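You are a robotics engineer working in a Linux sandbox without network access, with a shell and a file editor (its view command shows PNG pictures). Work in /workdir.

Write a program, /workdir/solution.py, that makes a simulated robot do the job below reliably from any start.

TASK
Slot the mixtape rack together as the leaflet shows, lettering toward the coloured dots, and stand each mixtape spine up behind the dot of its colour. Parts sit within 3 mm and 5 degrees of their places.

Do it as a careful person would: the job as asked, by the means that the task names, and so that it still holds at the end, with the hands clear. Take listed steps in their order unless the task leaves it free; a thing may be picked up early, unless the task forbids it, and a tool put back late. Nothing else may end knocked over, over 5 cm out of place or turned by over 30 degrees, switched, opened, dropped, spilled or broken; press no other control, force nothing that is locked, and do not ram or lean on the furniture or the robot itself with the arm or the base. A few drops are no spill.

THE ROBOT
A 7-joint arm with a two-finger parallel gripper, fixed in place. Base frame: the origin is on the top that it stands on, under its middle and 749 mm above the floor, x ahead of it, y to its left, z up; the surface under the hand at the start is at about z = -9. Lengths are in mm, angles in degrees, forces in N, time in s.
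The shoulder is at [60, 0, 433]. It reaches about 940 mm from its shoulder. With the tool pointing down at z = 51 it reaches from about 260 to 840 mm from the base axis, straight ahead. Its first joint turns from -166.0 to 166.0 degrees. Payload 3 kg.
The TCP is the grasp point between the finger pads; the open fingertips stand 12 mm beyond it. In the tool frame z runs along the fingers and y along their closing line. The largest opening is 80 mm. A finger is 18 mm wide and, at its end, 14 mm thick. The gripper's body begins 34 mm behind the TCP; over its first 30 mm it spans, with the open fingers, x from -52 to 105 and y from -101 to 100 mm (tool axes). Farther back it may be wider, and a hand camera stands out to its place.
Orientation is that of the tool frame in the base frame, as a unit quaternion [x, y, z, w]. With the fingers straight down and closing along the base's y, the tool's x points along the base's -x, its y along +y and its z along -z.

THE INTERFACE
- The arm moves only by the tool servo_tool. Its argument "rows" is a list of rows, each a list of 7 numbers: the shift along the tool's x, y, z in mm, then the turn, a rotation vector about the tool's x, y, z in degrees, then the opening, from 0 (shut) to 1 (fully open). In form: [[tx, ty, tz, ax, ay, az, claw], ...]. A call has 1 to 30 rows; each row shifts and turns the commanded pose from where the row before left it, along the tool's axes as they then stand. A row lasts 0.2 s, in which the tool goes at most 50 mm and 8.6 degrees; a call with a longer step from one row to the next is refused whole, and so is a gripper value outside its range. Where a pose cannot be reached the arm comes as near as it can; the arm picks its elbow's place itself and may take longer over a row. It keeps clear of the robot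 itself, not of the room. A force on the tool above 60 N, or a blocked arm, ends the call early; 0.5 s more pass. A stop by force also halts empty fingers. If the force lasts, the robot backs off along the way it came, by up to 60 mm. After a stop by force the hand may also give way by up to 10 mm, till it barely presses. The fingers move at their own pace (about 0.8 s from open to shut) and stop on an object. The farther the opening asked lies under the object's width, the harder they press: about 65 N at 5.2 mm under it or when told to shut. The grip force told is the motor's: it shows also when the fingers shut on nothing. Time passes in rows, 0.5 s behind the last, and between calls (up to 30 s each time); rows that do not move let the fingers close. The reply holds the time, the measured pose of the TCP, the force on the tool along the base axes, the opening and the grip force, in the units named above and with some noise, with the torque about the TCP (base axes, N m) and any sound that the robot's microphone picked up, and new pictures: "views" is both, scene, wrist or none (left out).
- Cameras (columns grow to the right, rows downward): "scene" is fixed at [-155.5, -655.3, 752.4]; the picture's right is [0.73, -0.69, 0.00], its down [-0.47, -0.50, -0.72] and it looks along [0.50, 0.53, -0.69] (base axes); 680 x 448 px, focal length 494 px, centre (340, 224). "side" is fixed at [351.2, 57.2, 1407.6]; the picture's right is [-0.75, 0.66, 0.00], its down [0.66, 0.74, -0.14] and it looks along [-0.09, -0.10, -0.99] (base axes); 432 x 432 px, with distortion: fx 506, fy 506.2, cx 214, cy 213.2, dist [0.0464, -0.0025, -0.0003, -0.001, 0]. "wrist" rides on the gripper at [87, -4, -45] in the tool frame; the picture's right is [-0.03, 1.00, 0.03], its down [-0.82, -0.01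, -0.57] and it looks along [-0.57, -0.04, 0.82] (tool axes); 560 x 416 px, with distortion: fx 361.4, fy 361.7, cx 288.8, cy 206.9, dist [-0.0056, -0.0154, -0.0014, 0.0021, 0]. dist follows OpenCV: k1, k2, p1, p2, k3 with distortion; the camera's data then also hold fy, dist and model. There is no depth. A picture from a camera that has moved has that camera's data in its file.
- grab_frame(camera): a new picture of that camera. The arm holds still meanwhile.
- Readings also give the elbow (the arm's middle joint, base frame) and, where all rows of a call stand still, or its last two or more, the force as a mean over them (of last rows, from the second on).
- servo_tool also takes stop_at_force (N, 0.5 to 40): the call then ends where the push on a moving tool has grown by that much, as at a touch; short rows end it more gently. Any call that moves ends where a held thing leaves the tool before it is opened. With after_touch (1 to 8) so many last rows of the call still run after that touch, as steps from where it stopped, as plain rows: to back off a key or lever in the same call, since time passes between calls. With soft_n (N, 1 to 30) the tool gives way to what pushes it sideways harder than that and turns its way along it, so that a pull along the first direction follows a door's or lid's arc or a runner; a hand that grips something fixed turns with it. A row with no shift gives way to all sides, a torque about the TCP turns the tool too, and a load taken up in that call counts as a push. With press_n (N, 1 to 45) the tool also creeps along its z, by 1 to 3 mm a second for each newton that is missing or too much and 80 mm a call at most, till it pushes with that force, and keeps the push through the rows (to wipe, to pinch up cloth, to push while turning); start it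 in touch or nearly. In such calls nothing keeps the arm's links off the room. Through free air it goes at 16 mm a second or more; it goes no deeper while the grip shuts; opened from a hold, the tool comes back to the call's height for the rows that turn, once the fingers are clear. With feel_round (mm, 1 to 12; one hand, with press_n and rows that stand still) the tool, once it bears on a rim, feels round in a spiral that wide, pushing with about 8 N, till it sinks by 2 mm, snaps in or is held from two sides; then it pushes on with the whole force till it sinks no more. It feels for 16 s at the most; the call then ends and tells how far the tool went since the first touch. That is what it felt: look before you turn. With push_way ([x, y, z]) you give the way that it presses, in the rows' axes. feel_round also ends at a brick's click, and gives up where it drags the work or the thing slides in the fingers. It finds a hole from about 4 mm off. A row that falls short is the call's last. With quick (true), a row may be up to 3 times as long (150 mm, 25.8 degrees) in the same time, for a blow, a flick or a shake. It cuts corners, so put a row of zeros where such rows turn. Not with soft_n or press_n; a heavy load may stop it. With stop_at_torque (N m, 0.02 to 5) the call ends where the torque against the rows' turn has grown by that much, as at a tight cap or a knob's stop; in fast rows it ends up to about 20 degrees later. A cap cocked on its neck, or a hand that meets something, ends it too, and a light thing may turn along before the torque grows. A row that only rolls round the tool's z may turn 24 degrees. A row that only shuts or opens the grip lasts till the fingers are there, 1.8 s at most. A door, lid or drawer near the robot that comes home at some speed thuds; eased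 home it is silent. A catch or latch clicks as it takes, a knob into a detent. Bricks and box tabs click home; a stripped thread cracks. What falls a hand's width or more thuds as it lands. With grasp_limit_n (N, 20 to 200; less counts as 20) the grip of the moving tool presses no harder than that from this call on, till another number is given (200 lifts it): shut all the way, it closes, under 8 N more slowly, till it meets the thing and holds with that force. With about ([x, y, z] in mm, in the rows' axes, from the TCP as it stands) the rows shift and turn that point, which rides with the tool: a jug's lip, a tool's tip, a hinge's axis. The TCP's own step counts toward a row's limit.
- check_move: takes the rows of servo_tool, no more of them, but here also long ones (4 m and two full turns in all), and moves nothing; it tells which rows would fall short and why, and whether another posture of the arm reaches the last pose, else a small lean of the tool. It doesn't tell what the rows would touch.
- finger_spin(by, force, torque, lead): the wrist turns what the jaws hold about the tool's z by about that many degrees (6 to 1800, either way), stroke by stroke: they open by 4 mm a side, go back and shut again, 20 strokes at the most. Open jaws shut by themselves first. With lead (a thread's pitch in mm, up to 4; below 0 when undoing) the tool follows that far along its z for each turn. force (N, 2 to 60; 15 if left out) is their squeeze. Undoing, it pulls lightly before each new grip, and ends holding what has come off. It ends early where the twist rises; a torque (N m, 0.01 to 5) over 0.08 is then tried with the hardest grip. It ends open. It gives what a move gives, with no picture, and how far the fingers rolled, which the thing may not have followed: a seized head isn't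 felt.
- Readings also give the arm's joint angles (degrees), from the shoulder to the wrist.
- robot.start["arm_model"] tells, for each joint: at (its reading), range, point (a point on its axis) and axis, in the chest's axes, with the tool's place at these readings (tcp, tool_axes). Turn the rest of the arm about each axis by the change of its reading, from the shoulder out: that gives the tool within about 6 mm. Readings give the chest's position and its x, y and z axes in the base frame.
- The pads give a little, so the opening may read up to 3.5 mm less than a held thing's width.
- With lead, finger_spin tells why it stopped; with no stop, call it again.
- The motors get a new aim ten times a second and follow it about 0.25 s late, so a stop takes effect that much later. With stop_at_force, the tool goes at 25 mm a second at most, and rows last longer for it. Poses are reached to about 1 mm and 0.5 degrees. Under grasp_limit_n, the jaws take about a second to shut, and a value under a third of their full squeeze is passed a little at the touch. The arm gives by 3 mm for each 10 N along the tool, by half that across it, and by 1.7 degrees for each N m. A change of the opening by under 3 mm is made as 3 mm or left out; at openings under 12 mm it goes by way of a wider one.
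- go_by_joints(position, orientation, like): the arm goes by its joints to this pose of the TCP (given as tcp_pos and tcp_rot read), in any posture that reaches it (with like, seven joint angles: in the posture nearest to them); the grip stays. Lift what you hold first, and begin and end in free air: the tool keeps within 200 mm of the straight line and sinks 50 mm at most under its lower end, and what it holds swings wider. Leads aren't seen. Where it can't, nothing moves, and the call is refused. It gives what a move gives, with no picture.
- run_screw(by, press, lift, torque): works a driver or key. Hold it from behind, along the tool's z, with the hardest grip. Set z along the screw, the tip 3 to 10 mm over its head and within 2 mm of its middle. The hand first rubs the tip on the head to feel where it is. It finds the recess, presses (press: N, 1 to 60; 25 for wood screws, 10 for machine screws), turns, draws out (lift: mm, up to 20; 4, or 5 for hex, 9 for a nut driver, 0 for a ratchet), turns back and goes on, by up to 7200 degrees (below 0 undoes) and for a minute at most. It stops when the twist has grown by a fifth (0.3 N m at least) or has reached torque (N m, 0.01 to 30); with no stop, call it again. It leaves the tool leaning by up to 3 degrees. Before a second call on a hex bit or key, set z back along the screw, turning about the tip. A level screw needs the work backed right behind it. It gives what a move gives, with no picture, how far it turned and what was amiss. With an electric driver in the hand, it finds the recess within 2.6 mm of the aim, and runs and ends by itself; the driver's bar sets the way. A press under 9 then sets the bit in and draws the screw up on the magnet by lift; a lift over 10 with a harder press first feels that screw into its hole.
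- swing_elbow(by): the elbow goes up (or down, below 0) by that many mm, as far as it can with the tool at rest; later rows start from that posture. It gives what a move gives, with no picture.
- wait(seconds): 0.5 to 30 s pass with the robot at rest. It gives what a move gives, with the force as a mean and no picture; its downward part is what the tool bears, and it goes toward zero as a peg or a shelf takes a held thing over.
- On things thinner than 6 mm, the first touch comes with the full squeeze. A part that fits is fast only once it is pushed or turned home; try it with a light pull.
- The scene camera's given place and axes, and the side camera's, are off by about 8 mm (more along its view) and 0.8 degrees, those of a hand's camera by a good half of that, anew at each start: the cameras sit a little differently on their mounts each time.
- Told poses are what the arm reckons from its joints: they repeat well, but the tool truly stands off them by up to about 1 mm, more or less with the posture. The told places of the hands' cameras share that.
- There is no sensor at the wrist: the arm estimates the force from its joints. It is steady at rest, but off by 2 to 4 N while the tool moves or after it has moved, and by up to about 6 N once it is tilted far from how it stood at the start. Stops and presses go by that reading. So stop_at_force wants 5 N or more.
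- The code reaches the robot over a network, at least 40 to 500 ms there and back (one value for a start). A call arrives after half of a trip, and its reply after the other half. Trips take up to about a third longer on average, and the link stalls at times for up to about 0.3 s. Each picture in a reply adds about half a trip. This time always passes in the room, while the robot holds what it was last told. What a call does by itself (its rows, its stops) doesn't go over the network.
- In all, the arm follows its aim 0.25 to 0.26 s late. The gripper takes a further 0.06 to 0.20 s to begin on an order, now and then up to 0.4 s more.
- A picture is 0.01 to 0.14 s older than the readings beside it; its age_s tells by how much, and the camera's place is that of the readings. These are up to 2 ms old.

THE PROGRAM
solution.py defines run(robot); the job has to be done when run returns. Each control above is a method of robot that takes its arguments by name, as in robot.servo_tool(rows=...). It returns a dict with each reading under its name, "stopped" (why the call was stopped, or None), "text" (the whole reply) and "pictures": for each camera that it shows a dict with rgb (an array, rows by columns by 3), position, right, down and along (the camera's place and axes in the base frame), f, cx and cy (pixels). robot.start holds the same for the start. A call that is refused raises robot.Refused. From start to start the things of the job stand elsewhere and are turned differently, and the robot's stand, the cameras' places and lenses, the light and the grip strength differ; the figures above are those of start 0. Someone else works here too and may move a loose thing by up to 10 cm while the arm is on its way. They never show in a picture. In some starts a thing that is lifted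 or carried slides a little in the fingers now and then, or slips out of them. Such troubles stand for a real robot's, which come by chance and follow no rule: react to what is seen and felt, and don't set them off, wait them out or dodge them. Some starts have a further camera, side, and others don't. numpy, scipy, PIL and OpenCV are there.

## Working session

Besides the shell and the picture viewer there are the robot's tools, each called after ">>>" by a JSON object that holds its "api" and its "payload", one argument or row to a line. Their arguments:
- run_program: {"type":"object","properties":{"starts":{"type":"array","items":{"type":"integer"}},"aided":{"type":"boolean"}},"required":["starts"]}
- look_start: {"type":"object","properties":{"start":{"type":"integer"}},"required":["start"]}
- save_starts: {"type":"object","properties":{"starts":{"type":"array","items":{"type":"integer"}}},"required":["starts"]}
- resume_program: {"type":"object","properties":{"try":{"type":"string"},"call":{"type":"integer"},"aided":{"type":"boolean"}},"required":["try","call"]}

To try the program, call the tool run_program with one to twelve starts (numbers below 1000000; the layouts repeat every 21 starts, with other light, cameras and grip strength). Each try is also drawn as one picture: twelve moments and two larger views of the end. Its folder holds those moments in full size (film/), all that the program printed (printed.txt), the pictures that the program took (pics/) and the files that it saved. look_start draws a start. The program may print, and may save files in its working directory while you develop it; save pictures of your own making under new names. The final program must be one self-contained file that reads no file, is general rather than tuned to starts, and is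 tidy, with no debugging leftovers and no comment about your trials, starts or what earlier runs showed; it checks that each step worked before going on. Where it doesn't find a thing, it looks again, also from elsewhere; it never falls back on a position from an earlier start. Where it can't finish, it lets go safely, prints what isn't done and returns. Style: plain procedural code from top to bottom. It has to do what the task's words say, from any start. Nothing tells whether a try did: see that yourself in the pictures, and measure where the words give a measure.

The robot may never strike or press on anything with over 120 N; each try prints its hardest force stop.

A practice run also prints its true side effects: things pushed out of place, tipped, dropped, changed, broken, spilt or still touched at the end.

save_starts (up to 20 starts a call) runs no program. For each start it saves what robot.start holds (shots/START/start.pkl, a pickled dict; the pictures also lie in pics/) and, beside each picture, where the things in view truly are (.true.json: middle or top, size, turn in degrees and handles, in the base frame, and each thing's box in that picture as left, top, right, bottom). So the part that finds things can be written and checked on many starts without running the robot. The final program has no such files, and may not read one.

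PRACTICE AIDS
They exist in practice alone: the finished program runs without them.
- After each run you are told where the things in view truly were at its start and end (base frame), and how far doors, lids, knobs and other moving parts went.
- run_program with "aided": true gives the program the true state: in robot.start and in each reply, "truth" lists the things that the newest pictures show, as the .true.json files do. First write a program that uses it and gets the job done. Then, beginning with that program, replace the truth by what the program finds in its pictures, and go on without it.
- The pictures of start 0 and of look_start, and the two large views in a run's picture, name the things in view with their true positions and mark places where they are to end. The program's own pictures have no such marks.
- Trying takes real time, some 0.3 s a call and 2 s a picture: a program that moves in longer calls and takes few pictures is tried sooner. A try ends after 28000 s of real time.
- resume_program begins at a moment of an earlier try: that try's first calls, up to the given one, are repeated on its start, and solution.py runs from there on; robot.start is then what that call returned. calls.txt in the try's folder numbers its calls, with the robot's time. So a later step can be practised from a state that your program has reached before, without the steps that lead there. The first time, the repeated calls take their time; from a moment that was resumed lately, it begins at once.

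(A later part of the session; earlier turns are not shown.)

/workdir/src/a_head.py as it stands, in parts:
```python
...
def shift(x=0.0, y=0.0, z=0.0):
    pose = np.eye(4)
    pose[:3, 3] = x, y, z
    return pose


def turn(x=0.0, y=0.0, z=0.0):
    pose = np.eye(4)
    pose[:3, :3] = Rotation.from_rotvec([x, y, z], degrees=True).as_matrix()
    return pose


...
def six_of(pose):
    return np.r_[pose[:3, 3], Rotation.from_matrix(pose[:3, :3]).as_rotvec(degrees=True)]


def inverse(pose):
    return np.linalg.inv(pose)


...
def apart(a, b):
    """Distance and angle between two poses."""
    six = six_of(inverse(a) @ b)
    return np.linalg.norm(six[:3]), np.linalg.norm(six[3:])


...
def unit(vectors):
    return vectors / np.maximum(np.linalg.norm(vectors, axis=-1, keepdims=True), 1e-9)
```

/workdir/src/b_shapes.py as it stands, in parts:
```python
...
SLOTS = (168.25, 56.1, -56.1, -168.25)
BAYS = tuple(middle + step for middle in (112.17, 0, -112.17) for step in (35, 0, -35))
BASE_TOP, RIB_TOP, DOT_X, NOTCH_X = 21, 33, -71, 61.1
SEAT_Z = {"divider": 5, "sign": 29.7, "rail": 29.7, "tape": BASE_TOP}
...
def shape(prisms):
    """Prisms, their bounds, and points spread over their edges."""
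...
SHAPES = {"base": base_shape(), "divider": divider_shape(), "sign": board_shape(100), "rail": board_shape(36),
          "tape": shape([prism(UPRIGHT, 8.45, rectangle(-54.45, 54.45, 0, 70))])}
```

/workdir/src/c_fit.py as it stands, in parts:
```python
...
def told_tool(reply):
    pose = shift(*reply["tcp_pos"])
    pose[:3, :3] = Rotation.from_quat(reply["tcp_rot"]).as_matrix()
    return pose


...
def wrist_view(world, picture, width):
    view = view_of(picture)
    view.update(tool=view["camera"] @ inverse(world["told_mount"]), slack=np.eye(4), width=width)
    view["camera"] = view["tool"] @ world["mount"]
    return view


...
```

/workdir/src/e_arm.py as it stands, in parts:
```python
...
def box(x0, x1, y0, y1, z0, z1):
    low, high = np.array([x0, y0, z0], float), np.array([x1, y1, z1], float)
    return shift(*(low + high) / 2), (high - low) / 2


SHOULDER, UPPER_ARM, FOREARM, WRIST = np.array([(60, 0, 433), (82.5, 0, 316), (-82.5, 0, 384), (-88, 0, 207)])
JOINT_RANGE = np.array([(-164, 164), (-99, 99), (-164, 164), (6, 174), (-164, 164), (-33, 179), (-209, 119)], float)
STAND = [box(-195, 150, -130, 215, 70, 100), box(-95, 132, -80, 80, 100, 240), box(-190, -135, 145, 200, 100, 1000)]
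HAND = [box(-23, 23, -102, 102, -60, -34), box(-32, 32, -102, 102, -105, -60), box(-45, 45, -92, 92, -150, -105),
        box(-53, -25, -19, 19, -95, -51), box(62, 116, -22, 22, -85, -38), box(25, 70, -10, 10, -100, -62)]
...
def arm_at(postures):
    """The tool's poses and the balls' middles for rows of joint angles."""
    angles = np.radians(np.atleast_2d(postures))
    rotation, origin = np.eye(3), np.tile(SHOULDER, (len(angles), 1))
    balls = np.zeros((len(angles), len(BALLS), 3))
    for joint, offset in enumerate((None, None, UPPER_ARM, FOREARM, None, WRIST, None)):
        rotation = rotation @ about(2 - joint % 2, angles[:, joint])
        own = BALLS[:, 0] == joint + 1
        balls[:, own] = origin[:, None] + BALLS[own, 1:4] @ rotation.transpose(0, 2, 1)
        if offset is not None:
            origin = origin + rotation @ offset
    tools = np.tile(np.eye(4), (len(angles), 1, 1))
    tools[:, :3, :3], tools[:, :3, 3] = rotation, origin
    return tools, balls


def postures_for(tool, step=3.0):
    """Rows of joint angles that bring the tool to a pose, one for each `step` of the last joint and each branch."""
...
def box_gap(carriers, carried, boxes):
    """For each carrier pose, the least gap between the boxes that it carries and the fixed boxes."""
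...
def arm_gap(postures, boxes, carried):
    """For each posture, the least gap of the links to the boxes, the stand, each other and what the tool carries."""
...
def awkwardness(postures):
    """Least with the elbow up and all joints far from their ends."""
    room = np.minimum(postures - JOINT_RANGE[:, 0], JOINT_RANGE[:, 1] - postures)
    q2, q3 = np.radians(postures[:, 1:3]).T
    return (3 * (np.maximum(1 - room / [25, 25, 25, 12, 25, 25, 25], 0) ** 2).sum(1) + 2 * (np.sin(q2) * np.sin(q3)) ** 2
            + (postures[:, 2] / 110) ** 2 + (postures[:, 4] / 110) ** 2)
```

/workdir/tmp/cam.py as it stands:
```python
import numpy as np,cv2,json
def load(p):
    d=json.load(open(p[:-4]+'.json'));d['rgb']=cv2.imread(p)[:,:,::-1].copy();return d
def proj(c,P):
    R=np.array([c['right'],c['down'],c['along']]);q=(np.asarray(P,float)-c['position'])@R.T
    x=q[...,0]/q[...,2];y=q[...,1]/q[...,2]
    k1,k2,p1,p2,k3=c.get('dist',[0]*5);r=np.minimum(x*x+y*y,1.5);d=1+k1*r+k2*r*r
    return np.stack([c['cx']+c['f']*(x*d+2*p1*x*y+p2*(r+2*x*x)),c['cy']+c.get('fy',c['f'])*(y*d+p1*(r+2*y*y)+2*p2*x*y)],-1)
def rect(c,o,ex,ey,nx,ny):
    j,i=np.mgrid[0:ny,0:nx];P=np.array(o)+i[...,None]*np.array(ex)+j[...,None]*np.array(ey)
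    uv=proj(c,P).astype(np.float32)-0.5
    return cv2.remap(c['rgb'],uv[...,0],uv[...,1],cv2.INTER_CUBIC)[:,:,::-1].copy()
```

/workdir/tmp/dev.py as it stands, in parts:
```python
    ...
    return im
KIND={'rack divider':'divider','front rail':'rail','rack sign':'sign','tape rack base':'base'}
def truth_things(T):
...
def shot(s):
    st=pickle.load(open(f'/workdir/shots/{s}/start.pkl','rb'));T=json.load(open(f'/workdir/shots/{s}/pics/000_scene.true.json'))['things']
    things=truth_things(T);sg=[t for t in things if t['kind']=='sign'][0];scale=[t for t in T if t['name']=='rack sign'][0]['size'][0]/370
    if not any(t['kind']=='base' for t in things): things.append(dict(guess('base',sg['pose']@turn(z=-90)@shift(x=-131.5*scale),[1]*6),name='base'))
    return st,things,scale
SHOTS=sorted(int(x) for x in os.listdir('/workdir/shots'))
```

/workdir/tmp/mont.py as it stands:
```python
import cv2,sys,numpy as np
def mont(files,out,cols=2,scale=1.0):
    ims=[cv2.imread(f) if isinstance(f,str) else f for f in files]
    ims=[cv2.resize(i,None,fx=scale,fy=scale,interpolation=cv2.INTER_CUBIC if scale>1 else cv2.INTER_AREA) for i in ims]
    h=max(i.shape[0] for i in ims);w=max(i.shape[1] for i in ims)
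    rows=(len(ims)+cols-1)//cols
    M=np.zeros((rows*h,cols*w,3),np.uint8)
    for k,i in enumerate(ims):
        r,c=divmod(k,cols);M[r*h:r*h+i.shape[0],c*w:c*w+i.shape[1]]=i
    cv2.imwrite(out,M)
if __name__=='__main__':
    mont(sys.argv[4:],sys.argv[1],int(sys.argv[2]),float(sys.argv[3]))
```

```bash
cd /workdir/src; sed -i 's/(-33, 179), (-209, 119)\]/(-33, 125), (-209, 119)]/' e_arm.py; cat > f_move.py <<'E'
# ---------------------------------------------------------------- moving

TRAVEL_HEIGHT = 135


class Trouble(Exception):
    """A step did not work."""


def size_of(world, kind):
    return 2 * SHAPES[kind]["half"] * world["scale"]


def bounds(world, thing):
    half = size_of(world, thing["kind"]) / 2
    return thing["pose"] @ shift(z=half[2]), half


def fingers(width):
    return [box(-9, 9, -width / 2 - 14, width / 2 + 14, -8, 12), box(-11, 11, -width / 2 - 26, width / 2 + 26, -34, -16)]


def carried_boxes(world):
    return HAND + fingers(world["opening"]) + [bounds(world, thing) for thing in world["things"] if thing["held"]]


def obstacles(world, but=None):
    """Boxes round the things, the table, and the whole strip behind the kit in which the leaflet leans."""
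    boxes = [bounds(world, thing) for thing in world["things"] if thing is not but and not thing["held"]]
    boxes.append(box(-2000, 2000, -2000, 2000, -500, world["level"]))
    if "kit" in world:
        pose, half = box(0, 150, -600, 600, 0, 335)
        boxes.append((world["kit"] @ shift(x=172) @ turn(y=30) @ pose, half))
    return boxes


def note(world, reply, aim):
    """Keeps a reply, and the pose from which the next rows count."""
    tool = told_tool(reply)
    distance, angle = apart(aim, tool)
    world.update(reply=reply, tool=tool, posture=np.array(reply["joint angles"]),
                 aim=aim if distance < 1.5 and angle < 0.8 and not reply["stopped"] else tool)


def rows_to(start, goal, opening, pace):
    six = six_of(inverse(start) @ goal)
    count = int(max(1, np.ceil(np.linalg.norm(six[:3]) / pace), np.ceil(np.linalg.norm(six[3:]) / min(pace / 2, 7))))
    return [[*(turn(*-six[3:] * row / count)[:3, :3] @ six[:3] / count).tolist(), *(six[3:] / count).tolist(),
             float(opening) / 80] for row in range(count)]


def slide(robot, world, *legs, **options):
    """Straight moves, each leg a (pose, mm a row). Tells whether the last pose was reached."""
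    rows, goal = [], world["aim"]
    for pose, pace in legs:
        rows += rows_to(goal, pose, world["opening"], pace)
        goal = pose
    for first in range(0, len(rows), 30):
        reply = robot.servo_tool(rows=rows[first:first + 30], **options)
        if reply["stopped"] or "out of reach" in reply["text"]:
            break
    note(world, reply, goal)
    distance, angle = apart(goal, world["tool"])
    return not reply["stopped"] and distance < 2.5 and angle < 1.5


def set_opening(robot, world, opening):
    world["opening"] = opening
    note(world, robot.servo_tool(rows=[[0, 0, 0, 0, 0, 0, float(opening) / 80]] * 2), world["aim"])
    return world["reply"]["gripper_width"]


def best_posture(world, tool, carried):
    """The handiest clear posture for a pose, with what it costs."""
    postures = postures_for(tool)
    if not len(postures):
        return None, np.inf
    gaps = arm_gap(postures, obstacles(world), carried)
    costs = (awkwardness(postures) + 6 * np.maximum(1 - gaps / 40, 0) ** 2 + np.where(gaps < 3, np.inf, 0)
             + np.linalg.norm(postures - world["posture"], axis=1) / 600)
    return postures[costs.argmin()], costs.min()


def postures_along(world, posture, tools, carried):
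    """The postures in which the arm follows these poses from a posture on, as far as it can."""
    postures = [posture]
    for tool in tools:
        options = postures_for(tool, 2.0)
        options = options[abs(options - postures[-1]).max(1) < 25]
        if len(options):
            options = options[arm_gap(options, obstacles(world), carried) > 3]
        if not len(options):
            break
        postures.append(options[(np.linalg.norm(options - postures[-1], axis=1) + 5 * awkwardness(options)).argmin()])
    return postures


def way_is_clear(world, start, goal, height):
    """Whether the arm keeps its distance from everything while its joints run straight to another posture."""
    postures = np.linspace(start, goal, int(abs(goal - start).max() / 4) + 5)
    tools, boxes, carried = arm_at(postures)[0], obstacles(world), carried_boxes(world)
    gone = np.r_[0, np.cumsum(np.linalg.norm(np.diff(tools[:, :3, 3], axis=0), axis=1))]
    lean = np.degrees(np.arccos(np.clip(-tools[:, 2, 2], -1, 1)))
    gaps = np.minimum(box_gap(tools, carried, boxes + STAND), arm_gap(postures, boxes, carried))
    above = box_gap(tools, carried, [box(-2000, 2000, -2000, 2000, -2000, world["level"])])
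    return lean.max() < max(lean[0], lean[-1]) + 25 and all(
        np.all(room >= np.minimum(wanted, np.minimum(room[0] + rise * gone, room[-1] + rise * (gone[-1] - gone)) - 3))
        for room, wanted, rise in ((gaps, 25, 0.08), (above, height - 15, 0.5)))


def route(world, goal, height):
    """Postures that lead clear of everything to the goal posture, or None."""
    if way_is_clear(world, world["posture"], goal, height):
        return [goal]
    nodes, carried = [world["posture"], goal], carried_boxes(world)
    ends = arm_at(nodes)[0]
    middle = ends.mean(0)[:3, 3]
    for posture, tool in zip(nodes[:2], ends):
        outward = unit((tool[:3, 3] - SHOULDER) * [1, 1, 0])
        for rise, out, along in itertools.product((30, 90, 180, 300), (-70, 0, 70, 160), (0, 1)):
            options = postures_for(shift(*outward * out + (middle - tool[:3, 3]) * along + [0, 0, rise]) @ tool, 6.0)
            if len(options):
                nodes.append(options[(np.linalg.norm(options - posture, axis=1) + 30 * awkwardness(options)).argmin()])
    nodes = np.array(nodes)
    gaps = np.minimum(box_gap(arm_at(nodes)[0], carried, obstacles(world) + STAND), arm_gap(nodes, obstacles(world), carried))
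    nodes = nodes[(gaps > 25) | (np.arange(len(nodes)) < 2)]
    lengths = np.linalg.norm(nodes[:, None] - nodes, axis=2) + 30
    for _ in range(500):
        distances, towards = dijkstra(lengths, indices=1, return_predecessors=True)
        if distances[0] > 1e5:
            break
        path = [0]
        while path[-1] != 1:
            path.append(towards[path[-1]])
        bad = next(((a, b) for a, b in zip(path, path[1:]) if not way_is_clear(world, nodes[a], nodes[b], height)), None)
        if bad is None:
            return list(nodes[path[1:]])
        lengths[bad] = lengths[bad[::-1]] = 1e6
    return None


def travel(robot, world, goal):
    """Goes through free air to a posture."""
    postures = route(world, goal, TRAVEL_HEIGHT if "kit" in world else 340) or route(world, goal, 0)
    if postures is None:
        raise Trouble("there is no clear way for the arm")
    for posture, tool in zip(postures, arm_at(postures)[0]):
        try:
            note(world, robot.go_by_joints(position=tool[:3, 3].tolist(), like=posture.tolist(),
                                           orientation=Rotation.from_matrix(tool[:3, :3]).as_quat().tolist()), tool)
        except robot.Refused as refusal:
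            raise Trouble(f"the arm refused a move ({refusal})") from None
        if world["reply"]["stopped"]:
            raise Trouble(f"the arm was stopped on its way ({world['reply']['stopped']})")


def snap(robot, world):
    return wrist_view(world, robot.grab_frame(camera="wrist")["pictures"]["wrist"], world["reply"]["gripper_width"])


def look(robot, world, target, distance, bearing, slant):
    """A picture of a point from a handy pose near this distance, compass bearing and slant from the vertical."""
    choices, carried = [], carried_boxes(world)
    changes = itertools.product((0, -20, 20, -45, 45, -90, 90, 180), (0, -12, 12, 25), (0, -40, 50, 120))
    for price, swing, tip, back in sorted((abs(s) / 25 + abs(t) / 15 + abs(b) / 50, s, t, b) for s, t, b in changes):
        if choices and price > min(cost for cost, _ in choices):
            break
        camera = (shift(*target) @ turn(z=bearing + swing + 90) @ turn(x=180 - slant - tip) @ shift(z=-distance - back))
        tool = camera @ inverse(world["told_mount"])
        if box_gap([tool], carried, obstacles(world) + STAND)[0] > 25:
            posture, cost = best_posture(world, tool, carried)
            choices += [(cost + price, posture)] if cost < np.inf else []
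    for _, posture in sorted(choices, key=lambda choice: choice[0])[:4]:
        try:
            travel(robot, world, posture)
        except Trouble:
            if world["reply"]["stopped"]:
                raise
            continue
        return snap(robot, world)
    raise Trouble("the hand camera can't be brought over the place")


E
cat > h_grasp.py <<'E'
# ---------------------------------------------------------------- choosing a grip

GRIP_DEPTH = {"divider": 7, "sign": 8, "rail": 6, "tape": 5}
FINGER_ROOM = {"divider": 14, "sign": 16, "rail": 14, "tape": 5.5}


def raised(pose, height):
    return shift(z=height) @ pose


def seats(world, job):
    """The poses in the rack that are right for a job's part."""
    base, kind = world["base"]["pose"], job["kind"]
    seat = base @ shift(*np.r_[job["at"], SEAT_Z[kind]] * world["scale"]) @ turn(z=-90 * (kind in ("sign", "rail")))
    return [seat] if kind == "sign" else [seat, seat @ turn(z=180)]


def way_out(world, thing):
    """Shifts that take a part out of its holder, and from under the robot's stand where that overhangs it."""
    pose, half = bounds(world, thing)
    for aside in (0, -15, 15, -30, 30, -45, 45):
        sideways = unit(pose[:3, 1] * [1, 1, 0]) * aside
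        way = [shift(z=18)] + [shift(*sideways + [0, 0, height]) for height in range(20, 150, 20)]
        if box_gap(way[1:], [(pose, half)], STAND).min() > 8:
            return way
    return [shift(z=height) for height in range(20, 150, 20)]


def approach(world, thing, grip, pose, way):
    """What it costs to hold a part at a pose, and the postures along its way from there."""
    part = (inverse(grip) @ shift(z=size_of(world, thing["kind"])[2] / 2), size_of(world, thing["kind"]) / 2)
    posture, cost = best_posture(world, pose @ grip, HAND)
    if cost == np.inf:
        return cost, []
    postures = postures_along(world, posture, [step @ pose @ grip for step in way], HAND + [part])
    return cost + (len(way) + 1 - len(postures)) ** 2 / 2, postures


def choose_grip(world, thing, goals, refused=()):
    """The tool's pose on a part, and which of the goals to take it to, so that both ends are handy and clear."""
    kind = thing["kind"]
    length, thickness, height = size_of(world, kind)
    boxes, leave, arrive = obstacles(world, thing) + STAND, way_out(world, thing), [shift(z=z) for z in range(20, 130, 20)]
    step, usual = (15, 45) if length > 200 else (7, 16)
    offsets = step * np.arange(-int((length / 2 - 18) // step), (length / 2 - 18) // step + 1)
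    options = []
    for offset, flip, pitch in itertools.product(offsets, (0, 180), (0, -10, 10, -20, 20, -30, 30)):
        grip = shift(offset, 0, height - GRIP_DEPTH[kind]) @ turn(z=flip) @ turn(y=180 + pitch)
        if any(np.allclose(grip, other) for other in refused):
            continue
        cramped = []
        for pose, way in [(thing["pose"], leave)] + [(goal, arrive) for goal in goals]:
            tools = np.array([np.eye(4)] + way[:4]) @ pose @ grip
            gap = min(box_gap(tools, HAND, boxes).min(), box_gap(tools, fingers(thickness), boxes).min() + 10)
            cramped.append(6 * max(1 - gap / 12, 0) ** 2 if gap > 1 else np.inf)
        options += [((offset / usual) ** 2 + abs(pitch) / 8 + cramped[0] + price, grip, number)
                    for number, price in enumerate(cramped[1:])]
    best = (np.inf, None, None)
    for price, grip, number in sorted(options, key=lambda option: option[0]):
        if price >= best[0]:
            break
        cost, first = approach(world, thing, grip, thing["pose"], leave)
        if price + cost < best[0]:
            more, last = approach(world, thing, grip, goals[number], arrive)
            total = price + cost + more + (np.linalg.norm(first[-1] - last[-1]) / 200 if last else 0)
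            best = (total, grip, number) if total < best[0] else best
    if best[1] is None:
        raise Trouble("no grip reaches both the part and its place")
    world["price"] = best[0]
    return best[1:]


E
cd ..; cat > tmp/feas.py <<'E'
exec(open('tmp/dev.py').read())
for s in ([int(a) for a in sys.argv[1:]] or SHOTS):
    st,things,scale=shot(s);b=[t for t in things if t['kind']=='base'][0];t0=time.time()
    world=dict(things=things,base=b,kit=b['pose'],scale=scale,level=b['pose'][2,3],posture=np.array(st['joint angles']),opening=20)
    jobs=[(dict(kind='divider',at=(0,y)),t) for y,t in zip(SLOTS,[t for t in things if t['kind']=='divider'])]
    g=lambda n:[t for t in things if t['name'].startswith(n)][0]
    jobs+=[(dict(kind='sign',at=(NOTCH_X,0)),g('rack sign')),(dict(kind='rail',at=(-NOTCH_X,0)),g('front'))]
    jobs+=[(dict(kind='tape',at=(0,y)),g(n)) for y,n in zip(BAYS,'red orange yellow green teal blue purple pink white'.split())]
    o=''
    for j,t in jobs:
        G=seats(world,j)
        try:
            grip,k=choose_grip(world,t,G)
            c1,A=approach(world,t,grip,t['pose'],way_out(world,t));c2,B=approach(world,t,grip,G[k],[shift(z=z) for z in range(20,130,20)])
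            r0=route(world,A[min(5,len(A)-1)],135)
            world['posture']=A[-1];t.update(held=True,pose=inverse(grip));r=route(world,B[-1],135);world['posture']=B[min(4,len(B)-1)]
            pitch=np.degrees(np.arcsin(grip[0,2]))
            if world['price']>3 or abs(grip[0,3])>1 or abs(pitch)>1 or not r or not r0 or len(r)>2: o+=f" {t['name'].replace('rack ','')[:4]}({grip[0,3]:.0f},{pitch:.0f},c{world['price']:.0f},{len(A)}{len(B)},r{len(r0 or [])}{len(r or [])})"
        except Trouble as e: o+=f" {t['name']}:NONE";k=0
        t.update(held=False,pose=G[k])
    print(s,o,f'{time.time()-t0:.0f}s',flush=True)
E
python3 tmp/feas.py
```

```text
0  divi(0,10,c2,97,r11) divi(-7,10,c2,96,r22) divi(0,10,c2,97,r21) divi(-7,-0,c1,97,r21) fron(-135,-10,c16,87,r21) red (7,-10,c3,97,r12) oran(7,-10,c3,97,r22) yell(7,-10,c3,97,r11) gree(7,-10,c3,97,r22) teal(-14,10,c6,97,r22) blue(7,-10,c3,97,r22) purp(7,-10,c3,97,r22) pink(-14,20,c7,97,r22) whit(-7,-0,c1,97,r11) 14s
1  divi(-14,10,c3,97,r11) divi(0,20,c3,97,r21) divi(0,-20,c3,97,r21) divi(0,20,c3,97,r21) red (7,-10,c3,97,r21) yell(7,-0,c1,97,r22) teal(-21,10,c5,96,r23) pink(-21,10,c4,97,r22) 13s
2  divi(-14,10,c3,97,r11) divi(-7,10,c2,97,r21) divi(-14,-0,c2,97,r11) divi(0,10,c2,97,r21) fron(-75,20,c6,97,r21) red (14,-10,c4,97,r21) oran(14,-10,c3,97,r21) yell(14,-10,c3,97,r21) gree(7,-10,c3,97,r21) teal(-14,10,c5,97,r22) blue(-14,-0,c2,97,r22) purp(7,-0,c1,97,r21) pink(-28,0,c6,97,r22) whit(7,-0,c1,97,r11) 13s
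3  divi(-7,20,c3,97,r11) divi(0,20,c3,97,r21) divi(-14,20,c4,97,r21) divi(0,20,c3,97,r21) fron(-90,10,c6,96,r21) red (0,-10,c5,97,r12) oran(0,-10,c6,95,r20) yell(-7,-10,c6,95,r10) gree(7,-10,c3,97,r21) teal(-14,10,c6,97,r22) blue(7,-0,c1,97,r22) purp(7,-0,c1,97,r21) pink(-21,10,c5,97,r22) whit(7,-0,c1,97,r11) 19s
4  divi(0,-10,c2,97,r21) divi(0,-20,c3,97,r21) sign(-45,-10,c12,94,r20) red (0,-20,c4,97,r11) oran(-14,0,c2,97,r11) yell(0,-30,c5,97,r12) gree(-14,0,c2,97,r11) teal(-28,30,c13,67,r22) blue(7,-10,c2,97,r11) purp(7,-20,c4,97,r11) pink(28,-30,c8,97,r12) whit(0,-20,c3,97,r11) 14s
6  divi(0,20,c3,97,r11) divi(14,-10,c3,97,r21) divi(-14,10,c3,96,r22) divi(-14,20,c4,97,r21) fron(-120,-0,c8,97,r21) red (0,-10,c5,97,r12) oran(-7,10,c5,97,r21) yell(0,-10,c6,95,r10) gree(14,-10,c4,97,r22) teal(-28,20,c9,96,r22) blue(-7,-0,c2,97,r11) purp(7,-0,c1,97,r21) pink(-21,10,c5,97,r22) whit(-7,0,c1,97,r11) 19s
7  divi(-14,10,c3,97,r11) divi(0,10,c2,97,r21) divi(0,10,c2,97,r21) divi(-14,10,c3,97,r21) sign(15,0,c1,97,r12) fron(-90,-0,c5,97,r21) red (7,-10,c3,97,r11) oran(7,-10,c3,97,r22) yell(14,-10,c3,97,r22) gree(-7,-0,c2,97,r21) teal(-21,10,c6,96,r22) blue(7,-0,c1,97,r11) pink(21,-10,c5,96,r22) 14s
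8  divi(-14,20,c4,97,r11) divi(-7,10,c2,97,r21) divi(0,20,c3,97,r21) divi(-7,20,c3,97,r21) fron(0,20,c3,97,r21) red (-7,10,c6,97,r21) oran(14,-10,c5,95,r10) yell(7,-10,c3,97,r22) gree(-14,-0,c2,97,r21) teal(-28,-0,c6,97,r22) blue(7,-0,c1,97,r22) purp(7,-0,c1,97,r21) pink(-21,10,c5,97,r22) whit(7,-0,c1,97,r11) 17s
9  divi(-14,10,c3,97,r11) divi(0,20,c3,97,r21) divi(0,20,c3,97,r21) divi(0,20,c3,97,r21) fron(15,20,c3,97,r21) red (14,-10,c4,97,r21) oran(7,-10,c3,97,r22) yell(-14,-0,c3,97,r21) gree(7,-0,c1,97,r12) teal(-28,-0,c5,97,r22) blue(7,-0,c1,97,r22) purp(7,-0,c1,97,r22) pink(-21,10,c5,97,r22) whit(7,-0,c1,97,r11) 15s
10  divi(7,0,c1,97,r11) divi(14,-10,c3,97,r21) sign(-45,10,c6,97,r21) red (14,-20,c4,97,r11) oran(-7,0,c1,97,r11) yell(-7,-10,c5,97,r20) gree(-14,0,c2,97,r21) teal(28,-30,c7,97,r22) blue(-14,0,c2,97,r11) purp(0,-30,c5,97,r12) pink(28,-30,c8,96,r12) whit(14,-10,c3,97,r11) 14s
11  divi(-14,10,c3,97,r11) divi(-7,10,c2,97,r21) divi(0,10,c2,97,r21) red mixtape:NONE oran(14,-0,c2,97,r11) yell(7,-0,c1,97,r22) gree(7,-0,c1,97,r12) teal(-21,10,c5,97,r22) blue(7,-0,c1,97,r12) purp(7,-10,c3,97,r22) pink(-21,10,c5,97,r22) whit(7,-0,c1,97,r11) 10s
12  divi(-7,20,c3,97,r11) divi(-7,10,c2,97,r21) divi(0,20,c3,97,r21) divi(0,20,c3,97,r21) sign(30,0,c2,97,r12) fron(15,30,c6,97,r21) red (0,-10,c5,97,r21) oran(0,-10,c4,97,r21) yell(0,-10,c6,95,r10) gree(7,-10,c3,97,r21) teal(14,-10,c6,97,r22) pink(-21,10,c5,97,r22) 19s
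13  divi(0,-10,c2,97,r21) divi(0,-10,c2,97,r21) red (-28,10,c7,97,r11) oran(-7,10,c3,97,r11) teal(-21,10,c4,97,r22) blue mixtape:NONE pink(-21,10,c4,97,r22) whit(-7,0,c1,97,r11) 9s
14  divi(-7,-0,c1,97,r11) divi(0,10,c2,97,r21) divi(0,10,c2,97,r21) fron(-90,30,c10,97,r21) red (14,-0,c2,97,r21) oran(7,-10,c3,97,r22) yell(14,-10,c3,97,r22) gree(0,-10,c5,97,r22) teal(-14,10,c6,97,r22) blue(7,-10,c3,97,r22) purp(-14,-0,c2,97,r22) pink(-14,20,c6,97,r22) whit(-7,0,c1,97,r11) 17s
15  divi(0,20,c3,97,r11) divi(-7,20,c3,97,r21) divi(-7,10,c2,97,r21) divi(0,10,c2,97,r21) sign(15,0,c2,97,r12) fron(-75,30,c10,97,r21) red (0,-10,c5,97,r22) oran(0,-10,c5,97,r21) yell(0,-10,c5,97,r21) gree(-7,-10,c5,97,r21) teal(-21,10,c7,97,r22) blue(0,-20,c6,97,r11) purp(7,-10,c3,97,r22) pink(-14,20,c6,97,r22) whit(7,-0,c1,97,r11) 24s
17  divi(-7,10,c3,96,r12) divi(0,20,c3,97,r21) divi(0,10,c2,97,r21) divi(0,10,c2,97,r21) sign(15,0,c1,97,r12) fron(-90,30,c9,97,r21) red (14,-10,c4,97,r21) oran(0,-10,c5,97,r21) yell(0,-10,c5,96,r22) gree(14,-10,c4,97,r12) teal(-14,20,c8,97,r22) blue(7,-10,c3,97,r11) purp(-7,-0,c2,97,r21) pink(-21,10,c6,96,r22) 20s
18  divi(7,20,c3,97,r11) divi(0,10,c2,97,r21) divi(-14,10,c3,97,r21) divi(0,20,c3,97,r21) fron(-90,10,c6,97,r21) red (0,-10,c5,97,r11) oran(0,-10,c5,96,r22) yell(0,-10,c6,95,r20) gree(7,-10,c3,97,r21) teal(14,-20,c7,97,r22) pink(-21,10,c5,97,r22) 19s
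19  divi(0,20,c3,97,r11) divi(0,10,c2,97,r21) divi(-7,10,c2,97,r21) divi(0,20,c3,97,r21) fron(-90,10,c6,97,r21) red (0,-10,c5,97,r11) oran(7,-10,c5,97,r21) yell(7,-10,c5,96,r13) gree(7,-10,c3,97,r11) teal(-14,20,c7,97,r22) blue(7,-0,c1,97,r12) purp(7,-0,c1,97,r22) pink(-21,10,c5,97,r22) whit(7,-0,c1,97,r11) 18s
20  divi(7,0,c1,97,r11) divi(7,0,c1,97,r21) divi(-7,-0,c1,97,r21) divi(0,-20,c3,97,r21) sign(-60,10,c7,97,r11) red (0,-30,c5,97,r21) oran(-7,0,c2,97,r11) yell(7,-10,c4,97,r20) gree(14,-0,c2,97,r11) teal(28,-30,c9,97,r22) blue(-14,0,c2,97,r11) purp(14,-30,c6,97,r22) pink(28,-30,c8,97,r12) whit(7,-10,c3,97,r11) 13s
21  divi(0,10,c2,97,r11) divi(-7,10,c2,96,r22) divi(0,10,c2,97,r21) divi(-7,-0,c1,97,r21) fron(-135,-10,c16,87,r21) red (7,-10,c3,97,r12) oran(7,-10,c3,97,r22) yell(7,-10,c3,97,r11) gree(7,-10,c3,97,r22) teal(-14,10,c6,97,r22) blue(7,-10,c3,97,r22) purp(7,-10,c3,97,r22) pink(-14,20,c7,97,r22) whit(-7,-0,c1,97,r11) 16s
26  divi(0,20,c3,97,r11) divi(-7,10,c3,87,r22) divi(0,10,c2,97,r21) fron(-90,20,c7,97,r21) red (7,-10,c3,97,r21) oran(14,-10,c3,97,r22) yell(14,-10,c3,97,r22) gree(7,-10,c3,97,r22) teal(-28,-0,c7,97,r22) blue(-14,-0,c2,97,r21) purp(7,-0,c1,97,r21) pink(-28,-0,c6,97,r22) whit(7,-0,c0,97,r11) 17s
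```

```bash
cd /workdir; python3 - <<'E'
s=open('src/f_move.py').read()
i=s.index('def best_posture');j=s.index('def way_is_clear')
s=s[:i]+'''def posture_chain(world, tools, carried):
    """The handiest clear postures in which the arm follows these poses, as far as it can, and what they cost."""
    boxes, chains, costs = obstacles(world), None, None
    for tool in tools:
        postures = postures_for(tool)
        if not len(postures):
            break
        gaps = arm_gap(postures, boxes, carried)
        own = awkwardness(postures) + 6 * np.maximum(1 - gaps / 40, 0) ** 2 + np.where(gaps < 3, np.inf, 0)
        if chains is None:
            longer, totals = postures[:, None], own + np.linalg.norm(postures - world["posture"], axis=1) / 600
        else:
            steps = abs(postures[:, None] - chains[:, -1]).max(2)
            ways = costs + np.where(steps < 30, (steps / 8) ** 2, np.inf)
            longer, totals = np.concatenate([chains[ways.argmin(1)], postures[:, None]], 1), own + ways.min(1)
        if totals.min() == np.inf:
            break
        chains, costs = longer, totals
    if chains is None:
        return np.inf, []
    return costs.min() / chains.shape[1] + 3 * (len(tools) - chains.shape[1]), chains[costs.argmin()]


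'''+s[j:]
s=s.replace('''            posture, cost = best_posture(world, tool, carried)
            choices += [(cost + price, posture)] if cost < np.inf else []''','''            cost, postures = posture_chain(world, [tool], carried)
            choices += [(cost + price, posture) for posture in postures]''')
open('src/f_move.py','w').write(s)
s=open('src/e_arm.py').read()
s=s.replace('''            + (postures[:, 2] / 110) ** 2 + (postures[:, 4] / 110) ** 2)''','''            + (postures[:, 2] / 110) ** 2 + (postures[:, 4] / 110) ** 2)''').replace('(6, 174)','(30, 174)')
open('src/e_arm.py','w').write(s)
s=open('src/h_grasp.py').read()
i=s.index('def approach')
s=s[:i]+'''def way_in():
    return [shift(z=height) for height in range(20, 130, 20)]


def ladder(world, kind, grip, pose, way):
    """What it costs to hold a part at a pose and along a way from there, and the postures for that."""
    part = bounds(world, {"kind": kind, "pose": inverse(grip)})
    return posture_chain(world, np.array([np.eye(4)] + way) @ pose @ grip, HAND + [part])


def crampedness(world, thing, grip, pose, way):
    boxes, tools = obstacles(world, thing) + STAND, np.array([np.eye(4)] + way[:4]) @ pose @ grip
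    gap = min(box_gap(tools, HAND, boxes).min(),
              box_gap(tools, fingers(size_of(world, thing["kind"])[1]), boxes).min() * 3 + 10)
    return 6 * max(1 - gap / 12, 0) ** 2 if gap > 1 else np.inf


def choose_grip(world, thing, goals, refused=()):
    """The tool's pose on a part, the part's lean as it is gripped, and which of the goals to take it to."""
    kind = thing["kind"]
    length, _, height = size_of(world, kind)
    leave, best = way_out(world, thing), (np.inf,)
    step, usual = (15, 45) if length > 200 else (7, 16)
    most = int((length / 2 - 18) // step)
    for leans in ((0,), (-3, 3, -6, 6)):
        options = []
        for offset, flip, pitch in itertools.product(range(-most, most + 1), (0, 180), (0, -10, 10, -20, 20, -30, 30)):
            grip = shift(offset * step, 0, height - GRIP_DEPTH[kind]) @ turn(z=flip) @ turn(y=180 + pitch)
            if not any(np.allclose(grip, other) for other in refused):
                options += [((offset * step / usual) ** 2 + abs(pitch) / 7 + lean ** 2 / 4, grip, lean, number)
                            for lean in leans for number in range(len(goals))]
        for price, grip, lean, number in sorted(options, key=lambda option: option[0]):
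            ends, tops = ((thing["pose"] @ turn(x=lean), leave), (goals[number], way_in())), []
            for pose, way in ends:
                price += crampedness(world, thing, grip, pose, way) if price < best[0] else 0
            for pose, way in ends:
                if price < best[0]:
                    cost, postures = ladder(world, kind, grip, pose, way)
                    price += cost
                    tops += list(postures[-1:])
            if len(tops) == 2 and price + np.linalg.norm(tops[0] - tops[1]) / 200 < best[0]:
                best = (price + np.linalg.norm(tops[0] - tops[1]) / 200, grip, lean, number)
        if best[0] < np.inf:
            world["price"] = best[0]
            return best[1:]
    raise Trouble("no grip reaches both the part and its place")


'''
open('src/h_grasp.py','w').write(s)
s=open('tmp/feas.py').read()
s=s.replace("grip,k=choose","grip,lean,k=choose").replace("approach(world,t,grip,t['pose'],","ladder(world,t['kind'],grip,t['pose']@turn(x=lean),").replace("approach(world,t,","ladder(world,t['kind'],")
s=s.replace("world['price']>3 or abs(grip[0,3])>1 or abs(pitch)>1 or","world['price']>7.5 or lean or len(A)<9 or len(B)<7 or").replace("{pitch:.0f},c","{pitch:.0f},{lean},c")
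open('tmp/feas.py','w').write(s)
E
export OMP_NUM_THREADS=1; python3 tmp/feas.py 0 1 2 3 4 6 7 8 9 10 > tmp/f1 & python3 tmp/feas.py 11 12 13 14 15 17 18 19 20 26 > tmp/f2; wait; cat tmp/f1 tmp/f2
```

```text
0  fron(-105,0,0,c15,97,r31) yell(0,-0,0,c5,97,r23) 43s
1  23s
2  fron(-75,20,0,c8,97,r21) red (7,-0,0,c5,97,r20) oran(7,-0,0,c5,97,r23) 38s
3  yell(14,-0,0,c6,97,r10) 37s
4  sign(45,-10,0,c13,97,r23) teal(-28,30,0,c10,97,r22) pink(21,-30,0,c8,97,r11) 31s
6  fron(-30,0,0,c8,97,r21) yell(14,-0,0,c6,97,r10) teal(-21,20,0,c9,97,r22) 38s
7  29s
8  34s
9  29s
10  divi(0,0,0,c4,97,r13) teal(28,-30,0,c9,97,r22) pink(28,-30,0,c10,97,r22) 25s
11  red (14,-20,6,c18,97,r21) 18s
12  yell(0,-0,0,c5,97,r23) 39s
13  blue(-21,30,3,c10,97,r22) 12s
14  fron(-90,30,0,c13,97,r21) gree(7,-0,0,c6,97,r23) teal(-21,10,0,c8,97,r22) 33s
15  fron(-105,0,0,c11,97,r21) oran(14,-0,0,c6,97,r23) yell(14,-0,0,c6,97,r23) purp(7,-0,0,c5,97,r23) 44s
17  fron(-90,30,0,c11,97,r21) red (0,-0,0,c5,97,r23) oran(0,-0,0,c5,97,r23) yell(0,-0,0,c5,97,r23) teal(-14,20,0,c8,97,r22) 41s
18  yell(0,-0,0,c5,97,r23) 35s
19  yell(7,-0,0,c5,97,r23) 31s
20  divi(0,0,0,c4,97,r23) teal(28,-30,0,c11,97,r22) purp(14,-30,0,c8,97,r12) pink(21,-30,0,c9,97,r22) 25s
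26  fron(-90,20,0,c9,97,r21) 35s
```

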